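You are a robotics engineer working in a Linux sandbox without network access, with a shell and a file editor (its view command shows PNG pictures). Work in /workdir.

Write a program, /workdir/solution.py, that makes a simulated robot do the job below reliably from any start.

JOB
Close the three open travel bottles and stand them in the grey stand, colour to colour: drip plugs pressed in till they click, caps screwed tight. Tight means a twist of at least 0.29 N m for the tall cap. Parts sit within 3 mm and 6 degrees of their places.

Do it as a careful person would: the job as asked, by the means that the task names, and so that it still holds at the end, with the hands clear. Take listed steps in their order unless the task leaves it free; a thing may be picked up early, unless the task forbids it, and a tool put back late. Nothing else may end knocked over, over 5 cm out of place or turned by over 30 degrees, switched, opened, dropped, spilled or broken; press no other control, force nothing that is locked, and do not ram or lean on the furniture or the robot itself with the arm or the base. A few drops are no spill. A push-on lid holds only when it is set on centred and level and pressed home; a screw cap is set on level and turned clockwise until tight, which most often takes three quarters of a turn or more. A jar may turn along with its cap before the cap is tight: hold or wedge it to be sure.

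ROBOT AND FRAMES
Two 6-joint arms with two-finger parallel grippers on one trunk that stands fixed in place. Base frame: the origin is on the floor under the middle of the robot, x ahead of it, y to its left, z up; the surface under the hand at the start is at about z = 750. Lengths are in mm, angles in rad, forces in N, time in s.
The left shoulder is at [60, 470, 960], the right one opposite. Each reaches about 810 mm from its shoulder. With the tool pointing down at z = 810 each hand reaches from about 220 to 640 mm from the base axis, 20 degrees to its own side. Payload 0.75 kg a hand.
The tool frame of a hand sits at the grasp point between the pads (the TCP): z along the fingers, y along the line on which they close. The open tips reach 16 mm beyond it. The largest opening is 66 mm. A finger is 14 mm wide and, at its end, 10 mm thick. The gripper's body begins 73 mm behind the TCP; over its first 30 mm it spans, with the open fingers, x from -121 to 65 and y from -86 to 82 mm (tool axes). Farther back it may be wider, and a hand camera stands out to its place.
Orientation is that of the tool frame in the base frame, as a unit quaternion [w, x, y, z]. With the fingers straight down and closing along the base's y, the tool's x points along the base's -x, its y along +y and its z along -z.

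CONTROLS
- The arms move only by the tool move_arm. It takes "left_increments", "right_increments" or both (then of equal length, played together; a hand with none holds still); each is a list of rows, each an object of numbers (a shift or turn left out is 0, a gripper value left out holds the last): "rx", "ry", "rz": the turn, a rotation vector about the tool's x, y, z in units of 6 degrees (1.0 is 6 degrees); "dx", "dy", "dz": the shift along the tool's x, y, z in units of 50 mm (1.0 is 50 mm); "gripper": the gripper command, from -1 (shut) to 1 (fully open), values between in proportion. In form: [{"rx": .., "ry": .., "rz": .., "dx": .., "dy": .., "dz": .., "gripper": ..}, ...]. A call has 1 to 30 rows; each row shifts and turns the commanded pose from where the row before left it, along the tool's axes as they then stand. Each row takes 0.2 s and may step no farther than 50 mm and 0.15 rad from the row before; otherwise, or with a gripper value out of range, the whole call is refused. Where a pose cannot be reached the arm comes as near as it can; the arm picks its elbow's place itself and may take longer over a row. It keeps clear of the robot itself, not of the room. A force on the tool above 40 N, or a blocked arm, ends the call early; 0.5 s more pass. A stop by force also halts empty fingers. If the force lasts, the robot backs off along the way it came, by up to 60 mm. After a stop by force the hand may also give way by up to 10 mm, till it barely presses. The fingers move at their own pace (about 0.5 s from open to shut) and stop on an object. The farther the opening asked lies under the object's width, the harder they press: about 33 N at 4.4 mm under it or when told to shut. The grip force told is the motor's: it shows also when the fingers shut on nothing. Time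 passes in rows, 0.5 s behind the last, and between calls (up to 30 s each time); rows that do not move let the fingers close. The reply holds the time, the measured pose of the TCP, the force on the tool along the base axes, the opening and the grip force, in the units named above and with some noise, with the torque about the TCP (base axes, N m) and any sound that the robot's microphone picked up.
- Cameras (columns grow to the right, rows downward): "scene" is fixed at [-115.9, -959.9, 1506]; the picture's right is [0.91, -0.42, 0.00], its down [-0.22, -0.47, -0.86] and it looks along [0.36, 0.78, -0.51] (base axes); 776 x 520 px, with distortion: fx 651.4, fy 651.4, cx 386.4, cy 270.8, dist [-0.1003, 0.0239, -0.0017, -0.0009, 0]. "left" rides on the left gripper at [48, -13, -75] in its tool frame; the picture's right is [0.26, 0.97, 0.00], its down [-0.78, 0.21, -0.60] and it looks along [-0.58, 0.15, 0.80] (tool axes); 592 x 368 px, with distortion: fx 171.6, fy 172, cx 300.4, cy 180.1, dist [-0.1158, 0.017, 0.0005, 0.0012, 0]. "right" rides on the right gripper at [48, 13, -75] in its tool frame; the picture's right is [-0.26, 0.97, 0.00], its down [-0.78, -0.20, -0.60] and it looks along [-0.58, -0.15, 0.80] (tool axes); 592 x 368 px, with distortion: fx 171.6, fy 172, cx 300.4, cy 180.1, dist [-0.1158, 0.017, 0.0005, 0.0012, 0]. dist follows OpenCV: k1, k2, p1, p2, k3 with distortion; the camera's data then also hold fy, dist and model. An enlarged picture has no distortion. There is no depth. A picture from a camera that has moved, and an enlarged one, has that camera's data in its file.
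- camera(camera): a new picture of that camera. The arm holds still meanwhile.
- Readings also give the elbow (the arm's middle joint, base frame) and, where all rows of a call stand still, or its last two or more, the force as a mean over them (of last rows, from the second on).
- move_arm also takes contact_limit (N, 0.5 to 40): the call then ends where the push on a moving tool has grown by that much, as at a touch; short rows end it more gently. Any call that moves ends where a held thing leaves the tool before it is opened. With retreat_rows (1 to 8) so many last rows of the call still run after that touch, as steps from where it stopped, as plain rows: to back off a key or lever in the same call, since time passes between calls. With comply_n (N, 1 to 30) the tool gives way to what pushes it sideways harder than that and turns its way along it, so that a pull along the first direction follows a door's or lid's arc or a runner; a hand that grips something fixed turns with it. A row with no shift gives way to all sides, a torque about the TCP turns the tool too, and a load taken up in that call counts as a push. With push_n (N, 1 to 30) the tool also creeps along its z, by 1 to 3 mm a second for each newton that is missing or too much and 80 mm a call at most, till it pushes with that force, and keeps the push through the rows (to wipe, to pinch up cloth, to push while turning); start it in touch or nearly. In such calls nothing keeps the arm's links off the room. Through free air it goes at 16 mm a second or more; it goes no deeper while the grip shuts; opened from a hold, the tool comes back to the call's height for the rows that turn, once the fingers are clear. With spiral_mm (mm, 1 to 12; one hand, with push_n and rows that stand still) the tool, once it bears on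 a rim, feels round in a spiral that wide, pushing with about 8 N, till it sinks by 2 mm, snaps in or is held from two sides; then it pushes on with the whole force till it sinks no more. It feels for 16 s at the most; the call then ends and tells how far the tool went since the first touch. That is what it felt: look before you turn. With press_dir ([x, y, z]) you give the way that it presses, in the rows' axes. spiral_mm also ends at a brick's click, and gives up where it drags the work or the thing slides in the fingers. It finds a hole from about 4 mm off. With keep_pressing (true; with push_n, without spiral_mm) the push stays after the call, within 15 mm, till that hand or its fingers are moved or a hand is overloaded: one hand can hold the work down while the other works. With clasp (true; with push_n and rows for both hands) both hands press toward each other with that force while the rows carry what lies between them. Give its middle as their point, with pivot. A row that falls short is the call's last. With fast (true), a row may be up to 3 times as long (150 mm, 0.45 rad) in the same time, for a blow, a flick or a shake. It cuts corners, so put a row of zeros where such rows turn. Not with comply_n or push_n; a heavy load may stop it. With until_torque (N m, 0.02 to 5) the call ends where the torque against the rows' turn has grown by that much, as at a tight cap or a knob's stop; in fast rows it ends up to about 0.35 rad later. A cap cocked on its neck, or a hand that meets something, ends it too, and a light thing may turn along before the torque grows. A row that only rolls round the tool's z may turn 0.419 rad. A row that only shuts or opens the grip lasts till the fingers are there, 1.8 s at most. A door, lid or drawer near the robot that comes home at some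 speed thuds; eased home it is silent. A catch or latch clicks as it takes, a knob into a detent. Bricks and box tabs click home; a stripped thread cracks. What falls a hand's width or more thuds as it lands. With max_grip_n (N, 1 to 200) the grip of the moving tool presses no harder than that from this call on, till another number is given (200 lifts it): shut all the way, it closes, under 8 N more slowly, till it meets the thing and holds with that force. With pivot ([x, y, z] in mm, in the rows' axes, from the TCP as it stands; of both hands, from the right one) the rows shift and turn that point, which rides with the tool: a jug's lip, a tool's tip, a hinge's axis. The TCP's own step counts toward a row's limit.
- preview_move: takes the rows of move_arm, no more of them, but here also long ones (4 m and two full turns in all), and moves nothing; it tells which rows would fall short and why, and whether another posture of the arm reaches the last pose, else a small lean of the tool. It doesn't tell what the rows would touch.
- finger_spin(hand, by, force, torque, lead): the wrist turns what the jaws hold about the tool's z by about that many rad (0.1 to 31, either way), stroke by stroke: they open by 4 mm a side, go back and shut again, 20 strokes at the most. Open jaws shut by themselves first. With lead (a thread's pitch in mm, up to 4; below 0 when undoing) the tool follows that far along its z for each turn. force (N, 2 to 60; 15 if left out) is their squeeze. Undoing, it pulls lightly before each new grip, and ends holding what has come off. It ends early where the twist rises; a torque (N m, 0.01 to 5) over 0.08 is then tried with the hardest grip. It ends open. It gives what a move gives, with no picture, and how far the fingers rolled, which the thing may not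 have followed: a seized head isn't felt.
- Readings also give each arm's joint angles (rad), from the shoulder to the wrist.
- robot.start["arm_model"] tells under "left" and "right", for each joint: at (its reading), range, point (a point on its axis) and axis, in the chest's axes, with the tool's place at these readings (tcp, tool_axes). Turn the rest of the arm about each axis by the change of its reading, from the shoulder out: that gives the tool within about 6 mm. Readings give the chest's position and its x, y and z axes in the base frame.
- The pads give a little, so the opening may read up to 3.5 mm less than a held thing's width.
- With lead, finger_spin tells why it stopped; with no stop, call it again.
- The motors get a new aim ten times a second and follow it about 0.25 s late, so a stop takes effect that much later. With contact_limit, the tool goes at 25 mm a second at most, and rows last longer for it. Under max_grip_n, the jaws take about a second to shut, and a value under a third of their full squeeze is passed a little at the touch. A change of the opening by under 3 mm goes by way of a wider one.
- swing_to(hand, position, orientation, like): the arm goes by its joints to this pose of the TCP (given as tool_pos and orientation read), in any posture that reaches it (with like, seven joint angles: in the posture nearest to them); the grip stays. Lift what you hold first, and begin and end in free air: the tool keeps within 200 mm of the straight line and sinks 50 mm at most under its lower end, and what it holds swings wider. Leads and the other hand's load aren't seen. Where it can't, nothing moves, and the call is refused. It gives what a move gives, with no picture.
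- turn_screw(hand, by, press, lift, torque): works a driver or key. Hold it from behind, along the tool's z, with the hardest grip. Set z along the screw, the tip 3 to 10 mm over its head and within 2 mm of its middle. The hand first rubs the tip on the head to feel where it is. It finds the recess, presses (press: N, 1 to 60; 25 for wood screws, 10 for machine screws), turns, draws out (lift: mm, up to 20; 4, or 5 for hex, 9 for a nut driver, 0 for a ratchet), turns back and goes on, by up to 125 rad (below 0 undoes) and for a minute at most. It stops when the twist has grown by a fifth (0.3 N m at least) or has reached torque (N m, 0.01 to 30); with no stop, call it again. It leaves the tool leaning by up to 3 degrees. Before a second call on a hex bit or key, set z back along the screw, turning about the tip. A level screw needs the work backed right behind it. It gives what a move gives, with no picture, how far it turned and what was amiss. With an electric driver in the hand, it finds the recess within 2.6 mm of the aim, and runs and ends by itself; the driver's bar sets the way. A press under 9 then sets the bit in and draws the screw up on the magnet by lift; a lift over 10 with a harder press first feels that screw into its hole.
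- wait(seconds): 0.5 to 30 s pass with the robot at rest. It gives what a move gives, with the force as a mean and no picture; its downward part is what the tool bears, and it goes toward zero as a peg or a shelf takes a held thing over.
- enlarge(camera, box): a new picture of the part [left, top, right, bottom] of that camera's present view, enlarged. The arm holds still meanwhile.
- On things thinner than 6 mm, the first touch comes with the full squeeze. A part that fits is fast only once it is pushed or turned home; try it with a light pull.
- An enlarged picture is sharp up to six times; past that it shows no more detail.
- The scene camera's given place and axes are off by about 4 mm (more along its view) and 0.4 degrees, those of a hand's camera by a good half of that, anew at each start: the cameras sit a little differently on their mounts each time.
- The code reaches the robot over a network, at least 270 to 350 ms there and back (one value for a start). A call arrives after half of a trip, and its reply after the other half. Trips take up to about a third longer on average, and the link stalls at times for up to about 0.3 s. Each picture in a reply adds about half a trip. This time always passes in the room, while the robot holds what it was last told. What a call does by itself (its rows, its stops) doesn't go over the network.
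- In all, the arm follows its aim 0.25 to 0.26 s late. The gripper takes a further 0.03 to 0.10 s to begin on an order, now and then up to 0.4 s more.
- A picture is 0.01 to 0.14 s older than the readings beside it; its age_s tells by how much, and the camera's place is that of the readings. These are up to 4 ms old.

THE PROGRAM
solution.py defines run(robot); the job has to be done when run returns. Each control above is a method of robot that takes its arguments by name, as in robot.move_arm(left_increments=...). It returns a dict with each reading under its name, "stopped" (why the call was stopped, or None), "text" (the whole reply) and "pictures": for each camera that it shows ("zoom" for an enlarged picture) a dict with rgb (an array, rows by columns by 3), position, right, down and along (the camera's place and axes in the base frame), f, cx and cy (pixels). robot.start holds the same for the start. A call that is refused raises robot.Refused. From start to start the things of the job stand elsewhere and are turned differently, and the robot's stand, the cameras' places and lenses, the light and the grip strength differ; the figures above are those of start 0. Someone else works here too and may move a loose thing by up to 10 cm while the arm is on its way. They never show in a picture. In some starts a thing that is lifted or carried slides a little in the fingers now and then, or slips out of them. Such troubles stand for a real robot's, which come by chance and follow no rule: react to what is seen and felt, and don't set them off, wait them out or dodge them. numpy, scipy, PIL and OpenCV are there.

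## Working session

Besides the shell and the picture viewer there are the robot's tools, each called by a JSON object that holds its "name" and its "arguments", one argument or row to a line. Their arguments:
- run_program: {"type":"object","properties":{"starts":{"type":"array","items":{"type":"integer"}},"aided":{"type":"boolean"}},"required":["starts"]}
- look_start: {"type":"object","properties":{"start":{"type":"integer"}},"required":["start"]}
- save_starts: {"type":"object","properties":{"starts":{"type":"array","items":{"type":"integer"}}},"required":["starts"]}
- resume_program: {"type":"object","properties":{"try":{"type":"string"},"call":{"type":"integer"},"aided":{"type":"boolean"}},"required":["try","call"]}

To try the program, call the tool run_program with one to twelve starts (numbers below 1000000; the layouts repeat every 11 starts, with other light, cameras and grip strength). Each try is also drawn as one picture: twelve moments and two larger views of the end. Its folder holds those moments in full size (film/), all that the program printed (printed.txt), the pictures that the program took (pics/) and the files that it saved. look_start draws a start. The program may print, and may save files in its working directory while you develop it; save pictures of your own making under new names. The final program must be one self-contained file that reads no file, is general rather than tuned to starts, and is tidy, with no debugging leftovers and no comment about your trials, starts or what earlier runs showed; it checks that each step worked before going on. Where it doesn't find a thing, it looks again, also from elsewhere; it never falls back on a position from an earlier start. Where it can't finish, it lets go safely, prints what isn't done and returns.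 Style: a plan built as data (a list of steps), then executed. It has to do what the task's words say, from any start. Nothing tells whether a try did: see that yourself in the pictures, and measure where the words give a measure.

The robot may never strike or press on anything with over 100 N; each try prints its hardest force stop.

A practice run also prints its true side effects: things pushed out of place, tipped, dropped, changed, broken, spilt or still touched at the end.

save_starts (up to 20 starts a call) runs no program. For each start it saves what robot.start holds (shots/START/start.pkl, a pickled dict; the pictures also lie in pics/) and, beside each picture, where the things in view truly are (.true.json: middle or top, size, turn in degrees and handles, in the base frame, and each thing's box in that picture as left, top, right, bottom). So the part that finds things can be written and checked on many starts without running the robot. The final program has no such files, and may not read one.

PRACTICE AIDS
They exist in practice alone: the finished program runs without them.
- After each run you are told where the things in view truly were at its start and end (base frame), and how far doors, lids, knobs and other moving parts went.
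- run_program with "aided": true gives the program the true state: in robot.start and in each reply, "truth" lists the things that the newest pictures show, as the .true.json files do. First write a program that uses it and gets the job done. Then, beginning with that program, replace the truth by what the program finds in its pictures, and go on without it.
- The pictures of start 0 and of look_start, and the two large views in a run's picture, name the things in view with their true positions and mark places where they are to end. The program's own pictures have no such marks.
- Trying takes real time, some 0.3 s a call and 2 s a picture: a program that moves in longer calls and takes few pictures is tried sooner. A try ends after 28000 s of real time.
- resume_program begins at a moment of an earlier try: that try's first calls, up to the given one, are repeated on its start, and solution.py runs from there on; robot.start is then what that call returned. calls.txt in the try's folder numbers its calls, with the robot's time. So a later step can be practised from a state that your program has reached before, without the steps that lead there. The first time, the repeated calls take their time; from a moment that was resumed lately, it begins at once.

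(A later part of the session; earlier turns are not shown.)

```bash
cd /workdir/dev; cat p5_eyes.py p2d_parts.py
```

```text
# ---------------------------------------------------------------- looking at the table

# Poses for seeing the stand: out and sideways from it, height, lean and roll (degrees).
STAND_VIEWS = ((0, 0, 1000, 0, 0), (20, 0, 930, 0, -60), (20, 0, 930, 0, 60), (-60, 100, 950, 0, 30),
               (-60, -100, 950, 0, -30), (-50, 0, 925, 40, 0), (-130, 0, 950, 65, 0),
               (-110, -30, 925, 55, 25), (-30, 0, 950, 35, 155), (-60, 30, 960, 30, -150))
# Poses for seeing the table: out and aside from the stand's middle, height, lean and heading inward.
TABLE_VIEWS = ((-90, 190, 1090, 15, 0), (20, 260, 1020, 5, 25), (-60, 130, 1000, 22, -15), (90, 200, 1060, -8, 60))


class Eyes:
    """Calibrates the cameras on the stand and finds the parts."""

    def __init__(self, robot, arms):
        self.robot, self.arms = robot, arms
        self.scene = View(robot.start["pictures"]["scene"])
        self.scene_fix, self.scene_aimed = np.eye(4), False
        self.room = self.mover = None

    def from_scene(self, points=None, margin=0.0):
        view = take_picture(self.robot, "scene", self.scene, points, margin)
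        view.pose = self.scene_fix @ view.told
        return view

    # the stand

    def find_stand(self):
        """Spot the stand from the hands' resting places or else from farther in."""
        ahead = np.array([420.0, 0.0, STAND_Z])
        for inward in (0, 200, 330):
            for arm in self.arms.values():
                spot = arm.told.pose(arm.rest)[:3, 3]
                spot[1] -= np.sign(spot[1]) * inward
                arm.swing(arm.solve(frame(hand_axes(arm.heading_to(spot)), spot)))
            for look in (lambda: self.from_scene([ahead], 260), *(arm.look for arm in self.arms.values())):
                view = look()
                stand, score = spot_stand(view, ahead, 260)
                if score > 0.4:
                    stand = settle_stand(view, stand)
                    self.room = Room(stand)
                    self.mover = Mover(self.arms, self.room)
                    return
        raise Setback("the stand is not in sight")

    def holes(self):
        return [self.room.stand.hole(colour) for colour in COLOURS]

    def calibrate(self, arm):
        """Tie an arm's readings and its camera to the stand and to its own fingers."""
        stand = self.room.stand
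        self.mover.rest(self.mover.other(arm))
        arm.sightings, shifts = [], []
        arm.open(36)
        for out, aside, height, lean, roll in STAND_VIEWS:
            radius = min(arm.distance_to(stand.centre) + out, 530 + 200 * np.sin(lean * DEG))
            heading = arm.heading_to(stand.centre) + aside / radius
            spot = np.r_[(arm.true.shoulder + level(heading) * radius)[:2], height]
            joints = arm.true.solve(frame(hand_axes(heading, lean * DEG, roll * DEG * arm.true.sign), spot))
            if joints is None or self.mover.clearance(arm, joints, FULL_OPENING) < 5:
                continue
            self.mover.travel(arm, joints)
            if arm.width < 50:
                view = arm.look(carry(arm.pose, [[0, -28, TIP_Z], [0, 28, TIP_Z], [0, 0, -15]]), 8)
                view.pose = view.tool @ arm.told_mount
                shifts += [shift for shift in [fit_fingers(view, arm.width)] if shift is not None]
                if len(shifts) == 2:
                    arm.open(FULL_OPENING)
            if arm.sight_stand(arm.look(self.holes(), 32 if arm.sightings else 60), stand):
                arm.calibrate(np.mean(shifts, 0) if shifts else None)
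        arm.open(FULL_OPENING)
        if len(arm.sightings) < 5:
            raise Setback(f"the {arm.side} hand's camera does not make out the stand")

    def aim_scene(self):
        stand = self.room.stand
        view = self.from_scene(self.holes(), 60)
        seen, score = spot_stand(view, stand.centre, 60)
        if score > 0.4:
            start = stand_as_seen(stand, settle_stand(view, seen)) @ view.pose
            pose, _, share = fit_to_stand(view, stand, start, [4] * 3 + [0.005] * 3)
            if share > 0.6:
                self.scene_fix, self.scene_aimed = pose @ inverse(view.told), True
                self.scene.pose = self.scene_fix @ self.scene.told

    # finding parts

    def covers(self, view, arm, part=None):
        """Outlines of the fingers, and of whatever else is known to lie in front of a part."""
        solids, others = [], list(self.room.parts.values())
        if arm is not None:
            fingers = finger_solids(arm.width) + finger_solids(arm.width, FINGER_ROOT)
            solids += [carry(view.tool, finger) for finger in fingers]
            others += [arm.load.moved(view.tool)] if arm.load else []
        for other in others if part else ():
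            toward, offset = colour_middle(part) - view.eye, colour_middle(other) - view.eye
            if other.key != part.key and norm(offset) < norm(toward) and angle_between(offset, toward) < 0.7:
                solids += opaque_solids(other)
        return [hull_of(view, solid) for solid in solids]

    def take_posts(self, which):
        """Bring both hands to a pair of places from which they overlook the table."""
        out, aside, height, lean, heading = TABLE_VIEWS[which % len(TABLE_VIEWS)]
        for arm, way in zip(self.arms.values(), (1, -1)):
            spot = self.room.stand.centre * [1, 1, 0] + [out, way * aside, height]
            joints = reach_for(arm, frame(hand_axes(-way * heading * DEG, lean * DEG), spot))
            if joints is not None and self.mover.route(arm, arm.joints, joints, FULL_OPENING) is not None:
                self.mover.travel(arm, joints, FULL_OPENING)

    def all_cameras(self, point, margin):
        """Enlarged pictures of a point from every camera that faces it."""
        sights = []
        for arm in self.arms.values():
            arm.lens.pose = arm.pose @ arm.mount
            if arm.lens.shows(arm.lens.project(point), 4):
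                view = arm.look(point, margin)
                sights.append(Sight(view, self.covers(view, arm), 1.5))
        if self.scene.shows(self.scene.project(point), 4):
            sights.append(Sight(self.from_scene(point, margin), [], 3.5))
        return sights

    def overview(self):
        corners = [self.room.stand.centre + [x, y, -20] for x in (-130, 270) for y in (-380, 380)]
        views = [(arm.look(), arm) for arm in self.arms.values()] + [(self.from_scene(corners, 20), None)]
        return [(Sight(view, self.covers(view, arm)), arm) for view, arm in views]

    def search(self, wanted):
        """Look for parts, given by kind and colour, from post after post till all are found."""
        room, wanted, unsure = self.room, set(wanted), []
        for key in wanted:
            room.parts.pop(key, None)
        begun, room.surveyed = room.surveyed, room.surveyed and all(kind != "bottle" for kind, _ in wanted)
        for post in range(len(TABLE_VIEWS) + 1):
            self.take_posts(post)
            if not self.scene_aimed:
                self.aim_scene()
            overview = [sight for sight, _ in self.overview()]
            for colour in COLOURS:
                kinds = [kind for kind, its_colour in wanted if its_colour == colour]
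                found = self.search_table(colour, kinds, overview, post > 0)
                found += [self.search_seat(kind, colour) for kind in kinds
                          if begun and kind not in [part.kind for part, _ in found]]
                for part, sights in filter(None, found):
                    if not self.adopt(part, sights):
                        unsure.append(part.key)
            wanted -= set(room.parts)
            if not wanted:
                break
        room.surveyed = True
        for key in unsure:
            self.look_at_end(room.parts[key])

    def search_table(self, colour, kinds, overview, also_fallen):
        """The best match for each kind among the patches of a colour, with its pictures."""
        best = {}
        groups = ((804, [k for k in kinds if k == "bottle"]),
                  (765, [k for k in kinds if k != "bottle" or also_fallen]))
        for height, group in groups:
            shape = "bottle" if height > 785 else "cap"
            for spot in colour_spots(overview, shape, colour, self.room.stand, height)[:7] if group else []:
                sure = [part for score, part, _ in best.values() if score > 0.75]
                if set(group) <= {part.kind for part in sure}:
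                    break
                if any(p.colour == colour and p.distance(spot[None])[0] < 3
                       for p in [*self.room.parts.values(), *sure]):
                    continue
                sights = self.all_cameras(spot, 32)
                if len(sights) > 1:
                    part, score = recognise(group, colour, spot, self.room.level_at(spot), sights)
                    if score > max(0.55, best.get(part.kind, (0,))[0]):
                        best[part.kind] = (score, part, sights)
        return [(part, sights) for _, part, sights in best.values()]

    def search_seat(self, kind, colour):
        """A part that is in or on its place, with its pictures, or None."""
        seat = self.room.seat(kind, colour)
        sights = self.all_cameras(colour_middle(seat), 36)
        for rise in (0, 8, 18) if len(sights) > 1 else ():
            part = fit_part(seat.shifted(UP * rise), sights, [4, 4, 4, 0.2, 0.2, 0.1], (6, 4, 2.5, 1.5, 1))
            if agreement(sights) > 0.6:
                return part, sights
        return None

    def adopt(self, part, sights):
        """Note a part that was found; tells whether it is clear which way round it lies."""
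        verdicts = {top_looks_closed(sight, part) for sight in sights} - {None} if part.kind == "cap" else {True}
        if verdicts == {False}:
            part = part.turned_over()
        if self.room.is_loose(part) and self.room.is_flat(part.middle, 18):
            floor = self.room.level_at(part.middle)
            if part.points()[:, 2].min() < floor + 3:
                part = (part.stood_up() if part.tilt < 8 * DEG else part).set_on(floor)
        self.room.note(part)
        return len(verdicts) == 1 or part.tilt < 40 * DEG

    def look_at_end(self, cap):
        """Go and see which end of a lying cap is the open one."""
        for off, end, swing, arm in itertools.product((0, 20, -20, 35, -35), (0, 180), (0, 35, -35), self.arms.values()):
            toward = bearing(cap.axis) + (end + off) * DEG
            axes = hand_axes(toward + swing * DEG, 28 * DEG)
            eye = cap.middle + 180 * unit(UP - level(toward))
            joints = arm.true.solve(frame(axes, eye - axes @ arm.mount[:3, 3]), 0.35)
            if joints is None or self.mover.clearance(arm, joints, FULL_OPENING, alone=True) < 12:
                continue
            self.mover.rest(self.mover.other(arm))
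            self.mover.travel(arm, joints, FULL_OPENING)
            seen, sight = self.fit_from(arm, cap)
            verdict = seen and top_looks_closed(sight, seen)
            if verdict is not None:
                return self.room.note(seen if verdict else seen.turned_over())

    def review(self):
        """Search again for the loose parts that are no longer where they were."""
        overview, gone = self.overview(), []
        for part in filter(self.room.is_loose, self.room.parts.values()):
            verdicts = {Sight(s.view, self.covers(s.view, arm, part)).shows(part) for s, arm in overview}
            if verdicts - {None} == {False}:
                gone.append(part.key)
        if gone:
            self.search(gone)

    # close looks

    def fit_from(self, arm, part, reach=9, sway=0.05):
        """A part as a hand's camera shows it now (None if it is not there), and the picture."""
        view = arm.look(part.points(), 6 + reach)
        sight = Sight(view, self.covers(view, arm, part))
        bare = not any((kind, part.colour) in self.room.parts and not self.room.is_loose(self.room.parts[kind, part.colour])
                       for kind in ("plug", "cap"))
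        sway = 0.01 if part.kind == "bottle" else sway
        fits = []
        for guess in (part, slid_into_place(part, [sight], reach)):
            fitted = fit_part(guess, [sight], [4, 4, 1.5, sway, sway, 0.15], mouth=bare)
            fits.append((sight.share, fitted))
            if sight.share > 0.8:
                break
        sight.share, fitted = max(fits, key=lambda fit: fit[0])
        return fitted if sight.share > 0.45 else None, sight

    def confirm(self, arm, part, reach=9, sway=0.05):
        seen, _ = self.fit_from(arm, part, reach, sway)
        if seen is None:
            self.room.forget(part)
            raise Setback(f"{part} is not where it was")
        self.room.note(seen)
        return seen

    def check_load(self, arm):
        """See how the held part sits in the fingers."""
        view = arm.look(arm.load.moved(arm.pose).points(), 8)
        sight, axes = Sight(view, self.covers(view, arm)), view.tool[:3, :3]
        pads = frame(np.eye(3), [TIP_X, 0, TIP_Z - 4])
        fits = []
        for slide, tip in ((0, 0), (6, 0), (0, 15), (0, -15), (12, 0), (0, 30), (0, -30)):
            guess = arm.load.moved(view.tool @ pads @ frame(rot_y(tip * DEG), np.zeros(3)) @ inverse(pads))
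            fitted = fit_part(guess.shifted(-UP * slide), [sight], [2.5, 0.6, 2.5, 0.01, 0.08, 0.01], basis=axes)
            fits.append((sight.share, fitted))
            if sight.share > 0.75:
                break
        share, fitted = max(fits, key=lambda fit: fit[0])
        if share > 0.45:
            arm.load = fitted.moved(inverse(view.tool))

    def find_seat(self, arm, seat):
        """The place for the held part, as the hand's camera shows what it is to sit in or on."""
        if seat.kind == "bottle":
            view = arm.look(self.holes(), 28)
            pose, _, share = fit_to_stand(view, self.room.stand, view.pose, [2, 2, 1] + [1e-3] * 3)
            return self.room.seat(*seat.key).shifted((view.eye - pose[:3, 3]) * (share > 0.2))
        below = self.room.parts["bottle" if seat.kind == "plug" else "plug", seat.colour]
        below = self.fit_from(arm, below, 3, 0.02)[0] or below
        mouth = below.foot + below.axis * (MOUTH[0] - SEAT_HEIGHT[below.kind])
        return replace(seat, pose=upright(np.r_[mouth[:2], seat.foot[2]]))


# ---------------------------------------------------------------- parts in pictures

LYING_TILT = {"bottle": 90 * DEG, "plug": 117 * DEG, "cap": 90 * DEG}
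COLOUR_HEIGHT = {"bottle": 51.0, "plug": 9.0, "cap": 16.5}


def arc_normals(view, points, outward):
    pixels = view.project(points)
    normals = unit(np.gradient(pixels, axis=0)[:, ::-1] * [1, -1])
    side = ((view.project(points + 0.1 * outward) - pixels) * normals).sum(1)
    return np.c_[points, pixels, normals * np.sign(side)[:, None]]


def band_outline(view, bottle):
    """The near edges and the sides of the band: the glass bends whatever lies behind them."""
    low, high, radius = BAND
    eye = carry(inverse(bottle.pose), view.eye)
    half = np.arccos(radius / max(np.hypot(*eye[:2]), radius + 3))
    around = np.array([level(bearing(eye) + share * half) for share in np.linspace(-0.9, 0.9, 24)])
    edges = [(around * radius + UP * low, -UP), (around * radius + UP * high, UP)]
    for side in (level(bearing(eye) - half), level(bearing(eye) + half)):
        edges.append((side * radius + np.outer(np.linspace(low + 2, high - 2, 12), UP), side))
    rows = [arc_normals(view, carry(bottle.pose, points), bottle.pose[:3, :3] @ way) for points, way in edges]
    return np.split(np.concatenate(rows), [3, 5], 1)


def part_outline(view, part):
    if part.kind == "bottle":
        return band_outline(view, part)
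    return outline(view, [carry(part.pose, solid) for solid in solids_of(part.kind)])


def colour_middle(part):
    return part.foot + part.axis * COLOUR_HEIGHT[part.kind]


def opaque_solids(part):
    if part.kind == "bottle":
        return [carry(part.pose, np.concatenate([circle(16) * BAND[2] + UP * z for z in BAND[:2]]))]
    return [carry(part.pose, solid) for solid in solids_of(part.kind, 16)]


def uncovered(view, pixels, covers, margin=1.5):
    free = view.shows(pixels, 2)
    for hull in covers:
        free &= depth_in(hull, pixels) < -margin
    return free


def edges_of(view, part, covers, span, mouth):
    """Model points of a part with the edges found for them, and how many points should have shown."""
    points, pixels, normals = part_outline(view, part)
    edges, usable = colour_edges(view, part.colour, pixels, normals, span)
    free = uncovered(view, pixels, covers) & ~view.is_black(pixels - 2 * normals)
    found, count = [np.c_[points, edges, normals][free & usable]], free.sum()
    if part.kind == "bottle" and mouth:
        ring = circle(48) @ part.pose[:3, :3].T
        points = part.foot + part.axis * MOUTH[0] + ring * MOUTH[1]
        if unit(view.eye - points.mean(0)) @ part.axis > 0.45 and view.scale(points[0]) > 2:
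            pixels, normals = loop_normals(view, points, ring)
            reach = int(np.clip(1.8 * view.scale(points[0]), 3, 14))
            steps, light = profiles(view, "light", pixels, normals, span + reach / 2)
            beside = np.minimum(light[:, :-2 * reach], light[:, 2 * reach:])
            offset, dip = peaks(steps[reach:-reach], 1 - light[:, reach:-reach] / (beside + 5))
            free = uncovered(view, pixels, covers)
            found.append(np.c_[points, pixels + normals * offset[:, None], normals][free & (dip > 0.2)])
            count += 0.7 * free.sum()
    return np.concatenate(found), count


@dataclass(eq=False)
class Sight:
    """A picture of a part, the outlines that cover it there and how far (mm) its aim may be off."""
    view: View
    covers: list
    drift: float = 0.0
    share: float = 0.0
    count: float = 0.0
    fitted_pose: np.ndarray = None

    def tint(self, colour, points):
        """How fully points show a colour (0 to 1), and which of them are in plain view."""
        pixels = self.view.project(points)
        plain = uncovered(self.view, pixels, self.covers) & ~self.view.is_black(pixels)
        return np.clip(2 * self.view.sample(colour, pixels, 0) / TINT_LEVEL[colour] - 1, 0, 1), plain

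    def near_side(self, kind, points):
        """Where colour shows for parts at these points: a bottle has it on its wall only."""
        return points + unit((self.view.eye - points) * [1, 1, 0]) * (BAND[2] if kind == "bottle" else 0)

    def shows(self, part):
        """Whether a part is where it is thought to be, or None if that place is hidden."""
        spot = self.near_side(part.kind, colour_middle(part))
        tint, plain = self.tint(part.colour, spot + block(*[(-3, 0, 3)] * 3))
        return tint[plain].mean() > 0.4 if plain.mean() > 0.7 else None


def slid_into_place(part, sights, reach):
    """The part, shifted level to where the pictures have its colour inside its outline only."""
    ticks = np.arange(-reach, reach + 1, 3.0)
    shifts = block(ticks, ticks, [0])
    score = -0.2 * np.linalg.norm(shifts, axis=1)
    for view in (sight.view for sight in sights):
        points, _, normals = part_outline(view, part)
        pixels, step = view.project(points + shifts[:, None]), normals * 2.5 * view.scale(part.middle)
        for way in (-1, 1):
            tint = view.sample(part.colour, pixels + way * step, 0) / TINT_LEVEL[part.colour]
            score -= way * np.clip(2 * tint - 1, 0, 1).sum(1)
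    return part.shifted(shifts[score.argmax()])


def fit_part(part, sights, sigma, slacks=(5, 3.5, 2, 1.2, 0.8), basis=np.eye(3), mouth=True):
    """Move a part till its edges lie on its pictures; each sight is told how well they then do."""
    centre = frame(basis, colour_middle(part))
    local = inverse(centre) @ part.pose
    scales = [sight.view.scale(centre[:3, 3]) for sight in sights]
    sigma = np.r_[sigma, np.repeat([max(sight.drift, 1e-3) for sight in sights], 2)]
    x = np.zeros(len(sigma))

    def camera(k, x):
        pose = sights[k].view.pose
        return shifted(pose, pose[:3, :2] @ x[6 + 2 * k:8 + 2 * k])

    for slack in slacks:
        pose, data = centre @ nudge(x[:6]) @ local, []
        for k, (sight, scale) in enumerate(zip(sights, scales)):
            span = max(2.0, slack * scale)
            aimed = copy.copy(sight.view)
            aimed.pose = camera(k, x)
            rows, sight.count = edges_of(aimed, replace(part, pose=pose), sight.covers, span, mouth)
            data.append((carry(inverse(pose), rows[:, :3]), rows[:, 3:5], rows[:, 5:], max(0.4, span / 6)))

        def misfits(x):
            pose = centre @ nudge(x[:6]) @ local
            return [((sights[k].view.project(carry(pose, points), camera(k, x)) - edges) * normals).sum(1)
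                    for k, (points, edges, normals, _) in enumerate(data)]

        x, _ = robust_fit(lambda x: np.concatenate([m / d[3] for m, d in zip(misfits(x), data)]),
                          x, sigma, 1.0, 2)
    for k, (sight, scale, misfit) in enumerate(zip(sights, scales, misfits(x))):
        sight.fitted_pose = camera(k, x)
        sight.share = min(1.0, (abs(misfit) < max(0.8, 0.4 * scale)).sum() / max(sight.count, 25))
    return replace(part, pose=centre @ nudge(x[:6]) @ local)


def agreement(sights):
    """How well a fit suits its pictures, with the worst of three or more left out."""
    shares = sorted(sight.share for sight in sights)
    return float(np.mean(shares[-2:]) * 0.85 + np.mean(shares) * 0.15) if len(shares) > 1 else 0.0


def resting(kind, colour, spot, floor, tilt=0.0, heading=0.0):
    """A part at rest on a floor, with the middle of its colour over a spot."""
    part = Part(kind, colour, frame(rot_z(heading) @ rot_y(tilt), np.zeros(3)))
    return part.shifted(spot - colour_middle(part)).set_on(floor)


def recognise(kinds, colour, spot, floor, sights):
    """The part and pose that best explain a patch of colour, and their agreement with the pictures."""
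    guesses = []
    for kind in kinds:
        standing = resting(kind, colour, spot, floor)
        guesses.append(slid_into_place(standing, sights, 18) if kind == "bottle" else standing)
        if kind != "bottle" or spot[2] < 785:
            turns = range(0, 180 if kind == "cap" else 360, 45)
            guesses += [resting(kind, colour, spot, floor, LYING_TILT[kind], turn * DEG) for turn in turns]
    for slacks, keep in (((7, 4, 2), 4), ((4, 3, 2, 1.2, 1), 1)):
        rated = []
        for guess in guesses:
            sway = 0.02 if guess.kind == "bottle" else 0.25
            fitted = fit_part(guess, sights, [6, 6, 3, sway, sway, 0.35], slacks)
            afloat = abs(fitted.points()[:, 2].min() - floor)
            rated.append((agreement(sights) - 0.03 * max(afloat - 7, 0), fitted))
        rated.sort(key=lambda pair: -pair[0])
        guesses = [fitted for _, fitted in rated[:keep]]
    return guesses[0], rated[0][0]


def top_looks_closed(sight, cap):
    """Whether the end of a cap that a picture shows agrees with its pose; None if neither end shows."""
    view = sight.view
    facing = unit(view.eye - cap.middle) @ cap.axis
    end = cap.middle + cap.axis * np.sign(facing) * cap.length / 2
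    rings = np.concatenate([end + circle(24) @ cap.pose[:3, :3].T * radius for radius in (3, 6, 8, 10)])
    pixels = view.project(rings, sight.fitted_pose)
    if abs(facing) < 0.45 or sight.share < 0.6 or not uncovered(view, pixels, sight.covers).all() or (
            np.mean(view.sample(cap.colour, pixels) > TINT_LEVEL[cap.colour]) < 0.9):
        return None
    light = np.log(view.sample("light", pixels) + 5)
    slope = np.c_[rings - end, np.ones(len(light))]
    unevenness = np.std(light - slope @ np.linalg.lstsq(slope, light, rcond=1e-6)[0])
    return None if 0.025 < unevenness < 0.05 else (unevenness < 0.03) == (facing > 0)


def colour_spots(sights, kind, colour, stand, height):
    """Places at one height where several pictures agree on a colour, the clearest first."""
    cell = 3.0
    along, sideways = np.meshgrid(np.arange(-430, 411, cell), np.arange(-315, 191, cell))
    ground = np.stack([along, sideways, 0 * along], -1) @ rot_z(stand.heading).T + stand.centre
    ground[..., 2] = height
    votes, voters = 0, 0
    for sight in sights:
        tint, plain = sight.tint(colour, sight.near_side(kind, ground))
        votes, voters = votes + tint * plain, voters + plain
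    share = np.float32(np.clip(votes - 1, 0, None) / np.maximum(voters - 1, 1))
    share[(abs(along) < 95) & (abs(sideways) < 31)] = 0
    share = cv2.GaussianBlur(share, (0, 0), 5 / cell) * np.where(sideways < -265, 0.5, 1)
    tops = np.argwhere((share == cv2.dilate(share, np.ones((9, 9)))) & (share > 0.2))
    return [ground[tuple(top)] for top in sorted(tops, key=lambda top: -share[tuple(top)])]
```

```bash
cd /workdir/dev; cat p6_grips.py p7_handling.py
```

```text
# ---------------------------------------------------------------- choosing grips

LEAST_GAP = 4.0
LIFT = {"bottle": 42.0, "plug": 34.0, "cap": 42.0}
SLANTS = {"bottle": (0, 15, 30, 45, 55, 64, 72), "plug": (0, 15, 30, 42, 52, 62, 72, 81, 90, 105, 117, 135, 155),
          "cap": (0, 15, 30, 45, 60, 75, 90, 110, 135, 160)}
STROKE_STEP = 15 * DEG


@dataclass(eq=False)
class Grip:
    """A hold on a part: the tool's slant to the part's axis and its pose in the part's frame."""
    slant: float
    pose: np.ndarray
    opening: float
    width: float

    def on(self, part, turn):
        """The tool's pose when this grip is taken from a side, counted from the lower side."""
        axes = rot_z(bearing(part.axis)) @ rot_y(part.tilt) if part.tilt > 0.2 else turn_onto(UP, part.axis)
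        return frame(axes @ rot_z(turn), part.foot) @ self.pose


def grip_at(height, bite, slant, opening, width, flipped=False):
    axes = hand_axes(0, slant, np.pi * flipped)
    return Grip(slant, frame(axes, UP * height - axes @ [TIP_X, 0, TIP_Z - bite]), opening, width)


@lru_cache(None)
def grips_for(kind):
    """A plug is pinched by its nozzle, clear of the flange, or else across the flange."""
    grips = []
    for degrees, flipped in list(itertools.product(SLANTS[kind], (False, True))):
        slant = degrees * DEG
        if kind == "bottle":
            measures = (56, 8 + 5 * np.sin(slant), slant, 52, 34)
        elif kind == "cap":
            measures = (21, 8, slant, 46, 27.6)
        elif degrees <= 90:
            bite = 4 if degrees < 60 else 3
            height = 10.7 + bite * np.cos(slant) + 5.2 * np.sin(slant) + 0.24 * max(0, degrees - 78)
            measures = (height, bite, slant, 28, 11.4)
        else:
            measures = (8.8, 5, slant, 38, 21)
        if degrees or not flipped:
            grips.append(grip_at(*measures, flipped))
    return grips


HOLDING_GRIPS = (grip_at(42, 13, 74 * DEG, 50, 34), grip_at(38, 13, 68 * DEG, 50, 34))
TURNING_GRIPS = tuple(grip_at(23, 7, slant * DEG, 44, 27.6) for slant in (0, 10, 20, 30, 40))


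def backed_off(tool, part):
    """The pose from which the open fingers close in on a part, and to which they return."""
    depth = TIP_Z - carry(inverse(tool), part.points())[:, 2].min()
    return shifted(tool, UP * 8 - tool[:3, 2] * (depth + 12))


def aligned(tool, part, target):
    """The tool's pose that takes a part along to a target's place and axis with the least turn."""
    turn = turn_onto(part.axis, target.axis)
    return frame(turn @ tool[:3, :3], target.middle + turn @ (tool[:3, 3] - part.middle))


def strain(path):
    """How awkward postures are: a stretched elbow, a straight wrist, a hand rolled far."""
    _, _, elbow, swivel, wrist, roll = abs(np.array(path)).T
    return (2 * max(0, 0.9 - elbow.min()) + 4 * max(0, 0.45 - wrist.min())
            + 0.2 * swivel.max() ** 2 + 0.07 * roll.max() ** 2)


@dataclass(eq=False)
class Reach:
    """One arm's grip on a part in one pose, the pose above it, and the loose parts in its way."""
    arm: Arm
    grip: Grip
    part: Part
    tool: np.ndarray
    above: np.ndarray
    cost: float
    points: np.ndarray = None
    blockers: tuple = ()


@dataclass(eq=False)
class Move:
    """Two reaches that belong together: both ends of a carry, or the holding and the turning hand."""
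    first: Reach
    second: Reach
    cost: float
    sweep: float = 0.0

    @property
    def blockers(self):
        return self.first.blockers + self.second.blockers


@lru_cache(None)
def hands_gap(side, holding, turning, steps):
    """The room between the two hands on one bottle, with one turned by so many steps from the other."""
    other = SIDES[1 - SIDES.index(side)]
    tool = frame(rot_z(steps * STROKE_STEP), UP * TIGHT_HEIGHT) @ turning.pose
    return Hand(side, 36).distance(holding.pose, carry(tool, Hand(other, turning.opening).skin)).min()


class Planner:
    """Works out which arm takes a part by which grip, and where a part can be put down meanwhile."""

    BLOCKER_COST, STOPOVER_COST = 5.0, 2.0

    def __init__(self, mover):
        self.mover, self.arms, self.room = mover, mover.arms, mover.room

    def reach(self, arm, grip, part, turn, stations):
        """A reach, not yet checked for room, if the arm can pass through its stations."""
        tool = grip.on(part, turn)
        if tool[2, 2] > (-0.2 if self.room.is_loose(part) else 0.05) or abs(tool[2, 1]) > 0.45:
            return None
        path, poses = [], stations(arm, tool, part)
        for pose in poses:
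            path.append(arm.true.solve(pose, 0.3))
            if path[-1] is None:
                return None
        wrist = np.array(path)[:, 4]
        if abs(np.diff(path, axis=0)).max() > 0.9 or (wrist.min() < 0.13 and wrist.max() > -0.13):
            return None
        return Reach(arm, grip, part, tool, poses[0], strain(path) + 2 * tool[2, 1] ** 2)

    def has_room(self, reach, poses):
        """Add what the things around cost to a reach; the fingertips may all but touch the table."""
        skin = Hand(reach.arm.side, reach.grip.opening).skin
        reach.points = np.concatenate([carry(pose, skin) for pose in poses])
        tips = np.tile(skin[:, 2] > TIP_Z - 10, len(poses))
        if self.room.fixed_clearance(reach.points + np.outer(tips, UP * 5)) < LEAST_GAP:
            return False
        gaps = self.room.gaps(reach.points + np.outer(tips, UP * 3))
        reach.blockers = tuple(part for part, space in gaps.items() if space < LEAST_GAP)
        reach.cost += self.BLOCKER_COST * len(reach.blockers) + sum(
            (12 - space) / 8 for space in gaps.values() if LEAST_GAP <= space < 12)
        return all(map(self.room.is_loose, reach.blockers))

    def carrying_stations(self, arm, tool, part):
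        """Above a seat the hand keeps to one side, so that its camera sees past the load."""
        above = shifted(tool, UP * LIFT[part.kind])
        aside = 0 if self.room.is_loose(part) or part.kind == "bottle" else 32 * np.sign(arm.mount[1, 3])
        return [shifted(above, tool[:3, 1] * aside), above, tool, backed_off(tool, part)]

    def reaches(self, part, grips=None):
        """The best reach for a part in its pose, for each arm and grip that has one."""
        best = {}
        for key in itertools.product(self.arms.values(), grips or grips_for(part.kind)):
            found = [self.reach(*key, part, turn, self.carrying_stations) for turn in np.arange(24) * STROKE_STEP]
            for reach in sorted(filter(None, found), key=lambda reach: reach.cost):
                if key in best and reach.cost >= best[key].cost:
                    break
                back = backed_off(reach.tool, part)
                poses = [reach.above, reach.tool, blend(reach.tool, back, 0.5), back]
                if self.has_room(reach, poses) and (key not in best or reach.cost < best[key].cost):
                    best[key] = reach
        return best

    def link(self, here, there):
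        """The cheapest move with one grip for both ends and a way between them, or None."""
        moves = [Move(here[key], there[key], here[key].cost + there[key].cost + (key[1].slant / 1.1) ** 2)
                 for key in here if key in there]
        for move in sorted(moves, key=lambda move: move.cost)[:8]:
            arm, load = move.first.arm, move.first.part.moved(inverse(move.first.tool))
            ends = [arm.solve(reach.above) for reach in (move.first, move.second)]
            if move.blockers or self.mover.route(arm, *ends, move.first.grip.width, load, alone=True) is not None:
                return move
        return None

    def free_spots(self, part, keep_clear=np.zeros((0, 3))):
        """Level spots away from other things, handy for the arms and not far from the part."""
        room, rated = self.room, []
        low = keep_clear[keep_clear[:, 2] < BOARD_Z + part.length + 25]
        for along, sideways in itertools.product(range(-260, 261, 20), range(-190, 131, 20)):
            spot = room.stand.centre + rot_z(room.stand.heading) @ [along, sideways, 0]
            spot[2] = room.level_at(spot)
            space = min([90] + [norm((other.middle - spot)[:2]) for other in room.parts.values()])
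            if (space > 55 and spot[0] > 300 and room.is_flat(spot, 24)
                    and room.fixed_clearance(spot + circle(12) * 30 + UP * 12) > 5
                    and not (np.linalg.norm((low - spot)[:, :2], axis=1) < 34).any()):
                stretch = min(arm.distance_to(spot) for arm in self.arms.values())
                rated.append((norm(spot - part.middle) / 400 + max(0, stretch - 480) / 50 - space / 60, spot))
        spots = []
        for _, spot in sorted(rated, key=lambda pair: pair[0]):
            if all(norm(spot - other) > 70 for other in spots):
                spots.append(spot)
        return spots

    def stopovers(self, part, spots):
        """Poses in which a part could be left on free spots: standing, or lying with its top toward an arm."""
        for spot in spots[:5] if part.kind != "plug" or part.tilt < 100 * DEG else ():
            yield resting(*part.key, spot, spot[2])
        for turn, spot in itertools.product((180, 130, 230, 80, 280), spots[:3]) if part.tilt > 45 * DEG else ():
            heading = min(self.arms.values(), key=lambda arm: arm.distance_to(spot)).heading_to(spot)
            yield resting(*part.key, spot, spot[2], LYING_TILT[part.kind], heading + turn * DEG)

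    def toward_seat(self, part):
        """The move that takes a part to its seat, or to a spot from which that is easier."""
        with self.room.without(part):
            here = self.reaches(part)
            there = self.reaches(self.room.seat(*part.key), [g for g in grips_for(part.kind) if g.slant < 1.6])
            best = self.link(here, there)
            least = best.cost if best else np.inf
            for stop in self.stopovers(part, self.free_spots(part)) if least > 4 else ():
                via = self.reaches(stop)
                first = self.link(here, via)
                second = first and self.link(via, there)
                if second and first.cost + second.cost + self.STOPOVER_COST < least:
                    best, least = first, first.cost + second.cost + self.STOPOVER_COST
                    if second.cost < 3 and first.second.cost < 1.5:
                        break
        if best is None:
            raise Setback(f"no grip brings {part} to its place")
        return best

    def aside(self, part, keep_clear):
        """A move that takes a part out of the way of the points."""
        with self.room.without(part):
            here, moves = self.reaches(part), []
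            for stop in self.stopovers(part, self.free_spots(part, keep_clear)):
                moves += filter(None, [self.link(here, self.reaches(stop))])
                if len(moves) > 2:
                    break
        if not moves:
            raise Setback(f"{part} is in the way and cannot be moved")
        return min(moves, key=lambda move: move.cost)

    def around(self, arm, grip, part):
        """The reaches with room for a grip on a standing part, by their number of steps round it."""
        def stations(_, tool, part):
            return [backed_off(tool, part), tool]

        with self.room.without(part):
            found = {k: self.reach(arm, grip, part, k * STROKE_STEP, stations) for k in range(24)}
            return {k: reach for k, reach in found.items()
                    if reach and self.has_room(reach, [reach.above, blend(reach.above, reach.tool, 0.5), reach.tool])}

    def screwing(self, bottle, cap):
        """One hand's hold on the bottle and the other's clockwise stroke on the cap."""
        moves = []
        for holder in self.arms.values():
            worker = self.mover.other(holder)
            holds = [item for grip in HOLDING_GRIPS for item in self.around(holder, grip, bottle.stood_up()).items()]
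            for turns in (self.around(worker, grip, cap.stood_up()) for grip in TURNING_GRIPS):
                for (side, hold), start in itertools.product(holds, turns):
                    stroke, space = [], 18.0
                    while len(stroke) < 7 and (start - len(stroke)) % 24 in turns:
                        turn = turns[(start - len(stroke)) % 24]
                        space = min(space, hands_gap(holder.side, hold.grip, turn.grip, (start - len(stroke) - side) % 24))
                        stroke.append(turn)
                        if len(stroke) > 2 and space > 7:
                            sweep = (len(stroke) - 1) * STROKE_STEP
                            cost = hold.cost + max(t.cost for t in stroke) + turn.grip.slant * 2 + 2 / sweep - space / 7
                            moves.append((Move(hold, stroke[0], cost, sweep), stroke[:]))
        for move, stroke in sorted(moves, key=lambda pair: pair[0].cost):
            holder, worker = move.first.arm, move.second.arm
            path, held = [worker.solve(turn.tool) for turn in stroke], holder.solve(move.first.tool)
            if steady(path, 0.6) and all(gap_to_arm(body_points(worker, q, 44), holder, held, 36) > 6 for q in path):
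                return move
        raise Setback(f"the two hands find no room together at {bottle}")


# ---------------------------------------------------------------- handling the parts

ENTRY_HEIGHT = {"bottle": 20.0, "plug": 8.2, "cap": 11.0}
SEARCH_OFFSETS = [np.zeros(3)] * 2 + list(circle(6)[[0, 2, 4, 1, 3, 5]] * 1.5)
PRESS_FORCES = (6, 10, 14, 18, 23, 28)
THREAD_PITCH = 3.3
TIGHT_TWIST, FIRM_TWIST = 0.45, 0.33


class Handler:
    """Picks parts up, puts them in their places, presses and turns them."""

    def __init__(self, eyes):
        self.eyes, self.room, self.mover = eyes, eyes.room, eyes.mover
        self.planner = Planner(self.mover)

    # taking and letting go

    def close_in(self, reach):
        """Shut the fingers on a part, guided by a look from before it and another from around it."""
        arm, part, tool = reach.arm, reach.part, reach.tool
        self.mover.travel(arm, arm.solve(backed_off(tool, part)), reach.grip.opening)
        seen = self.eyes.confirm(arm, part)
        if norm(seen.middle - part.middle) > 8 or angle_between(seen.axis, part.axis) > 20 * DEG:
            raise Setback(f"{part} has been moved")
        part, tool = seen, aligned(tool, part, seen)
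        arm.retreat = backed_off(tool, part)
        arm.settle(arm.retreat, 2.0)
        arm.go(blend(tool, arm.retreat, 0.12), 60)
        seen = self.eyes.confirm(arm, part, 3, 0.02)
        if norm(seen.middle - part.middle) > 5:
            raise Setback(f"{part} has been moved")
        part, tool = seen, aligned(tool, part, seen)
        arm.go(tool, 30, 0.4)
        arm.settle(tool, 0.9, 1)
        arm.shut()
        if abs(arm.width - reach.grip.width) > 2.5:
            raise Setback(f"the fingers did not close on {part}")
        return part

    def pick(self, reach):
        arm = reach.arm
        self.mover.rest(self.mover.other(arm))
        part = self.close_in(reach)
        held = part.moved(inverse(arm.pose))
        square = frame(turn_onto(held.axis, held.axis * [1, 0, 1]) @ held.pose[:3, :3], held.foot * [1, 0, 1])
        arm.load, arm.origin = replace(held, pose=square), replace(reach, part=part, tool=arm.pose)
        self.room.forget(part)

    def lift(self, arm):
        arm.go(shifted(arm.pose, UP * LIFT[arm.load.kind]), 70)
        arm.retreat = None
        self.check_hold(arm)

    def check_hold(self, arm):
        if arm.width < arm.origin.grip.width - 4:
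            raise Setback(f"{arm.load} has slipped out of the fingers")

    def let_go(self, arm):
        """Open the fingers, draw them back, and tell where their load was left."""
        left = arm.load and arm.load.moved(arm.pose)
        arm.relax()
        arm.open(arm.opening)
        if left:
            arm.load, arm.retreat = None, backed_off(arm.pose, left)
            self.room.note(left)
        if arm.retreat is not None:
            back, arm.retreat = arm.retreat, None
            arm.go(back, 60)
        return left

    def bring_over(self, reach):
        self.mover.travel(reach.arm, reach.arm.solve(reach.above))
        self.check_hold(reach.arm)
        self.eyes.check_load(reach.arm)

    def put_down(self, reach):
        arm = reach.arm
        self.bring_over(reach)
        tool = aligned(reach.tool, arm.load.moved(reach.tool), reach.part)
        arm.go(shifted(tool, UP * 6), 60)
        arm.go(shifted(tool, -UP * 1.5), 20, 0)
        return self.eyes.confirm(arm, self.let_go(arm), 6, 0.1)

    def make_room(self, plan, depth=0):
        """Plan a move, setting aside the loose parts that are in its way."""
        for _ in range(4):
            move = plan()
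            if not move.blockers:
                return move
            if depth > 1:
                break
            key, keep_clear = move.blockers[0].key, np.r_[move.first.points, move.second.points]
            shift = self.make_room(lambda: self.planner.aside(self.room.parts[key], keep_clear), depth + 1)
            self.pick(shift.first)
            self.lift(shift.first.arm)
            self.put_down(shift.second)
        raise Setback("other parts stay in the way")

    # fitting

    def sink(self, arm, tool):
        """Lower the load into its seat; False, and back above it, if it catches on the rim."""
        kind = arm.load.kind
        entry, above = ENTRY_HEIGHT[kind], shifted(tool, UP * LIFT[kind])
        arm.go(above, 80)
        arm.retreat = above
        for height in (entry + 9, entry + 3):
            arm.go(shifted(tool, UP * height), 40)
        arm.settle(shifted(tool, UP * (entry + 3)), 0.45)
        arm.heard = ""
        for height in (entry - 6, -2):
            arm.go(shifted(tool, UP * height), 20, 0)
            if arm.pose[2, 3] - tool[2, 3] > max(height, 0) + 3.5:
                arm.go(above, 60)
                arm.retreat = None
                return False
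        return True

    def insert(self, reach):
        arm = reach.arm
        for offset in SEARCH_OFFSETS:
            self.bring_over(reach)
            seat = self.eyes.find_seat(arm, reach.part)
            if self.sink(arm, aligned(reach.tool, arm.load.moved(reach.tool), seat.shifted(offset))):
                return
        raise Setback(f"{arm.load} keeps catching on the rim")

    def bring(self, kind, colour):
        """Take a part to its seat, with stops on the table if need be; gives the arm, still holding it."""
        for _ in range(4):
            move = self.make_room(lambda: self.planner.toward_seat(self.room.parts[kind, colour]))
            self.pick(move.first)
            self.lift(move.first.arm)
            if not self.room.is_loose(move.second.part):
                self.insert(move.second)
                return move.first.arm
            self.put_down(move.second)
        raise Setback(f"the {colour} {kind} does not get to its place")

    def press(self, arm):
        """Push the held plug down harder and harder; tells whether it clicked."""
        joints = arm.solve(shifted(arm.pose, -UP * 1.5))
        for force in PRESS_FORCES:
            if "snap" in arm.heard or "click" in arm.heard:
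                break
            arm.follow([joints] * 2, 0, force)
        arm.follow([joints] * 2, 0)
        return "snap" in arm.heard or "click" in arm.heard

    # screwing

    def screw(self, move):
        """Turn the cap stroke by stroke till the hand that holds the bottle feels it tight."""
        holder, worker = move.first.arm, move.second.arm
        self.mover.rest(worker)
        self.close_in(move.first)
        cap = self.close_in(move.second)
        start = aligned(move.second.tool, move.second.part, cap.stood_up())
        holder.read(worker.reply)
        slack, turned, firm = holder.moment[2], 0.0, 0.0

        def joints(angle, total):
            drop = min(THREAD_PITCH * total / (2 * np.pi), max(cap.foot[2] - HOLE_FLOOR_Z - TIGHT_HEIGHT, 0))
            spin = frame(rot_z(-angle), cap.middle - UP * drop) @ frame(np.eye(3), -cap.middle)
            return worker.solve(spin @ start)

        while turned < 5 * np.pi:
            angle, twist = 0.0, firm and FIRM_TWIST
            while angle < move.sweep - 0.01:
                step = min(move.sweep - angle, (15 if twist > 0.12 else 30) * DEG)
                shares = np.linspace(0, step, round(step / (7.5 * DEG)) + 1)[1:]
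                worker.follow([joints(angle + share, turned + share) for share in shares], 0, 3)
                holder.read(worker.reply)
                angle, turned, twist = angle + step, turned + step, abs(holder.moment[2] - slack)
                firm += step * (twist > FIRM_TWIST)
                if twist > TIGHT_TWIST or firm > 70 * DEG:
                    return turned
            worker.relax()
            worker.open(worker.opening)
            worker.follow([joints(back, turned) for back in np.linspace(angle, 0, round(angle / (7.5 * DEG)) + 1)[1:]])
            worker.settle(worker.true.pose(joints(0, turned)), 1.2, 2)
            worker.shut()
            if abs(worker.width - move.second.grip.width) > 2.5:
                raise Setback(f"the fingers did not close on {cap}")
        raise Setback(f"{cap} does not get tight")
```

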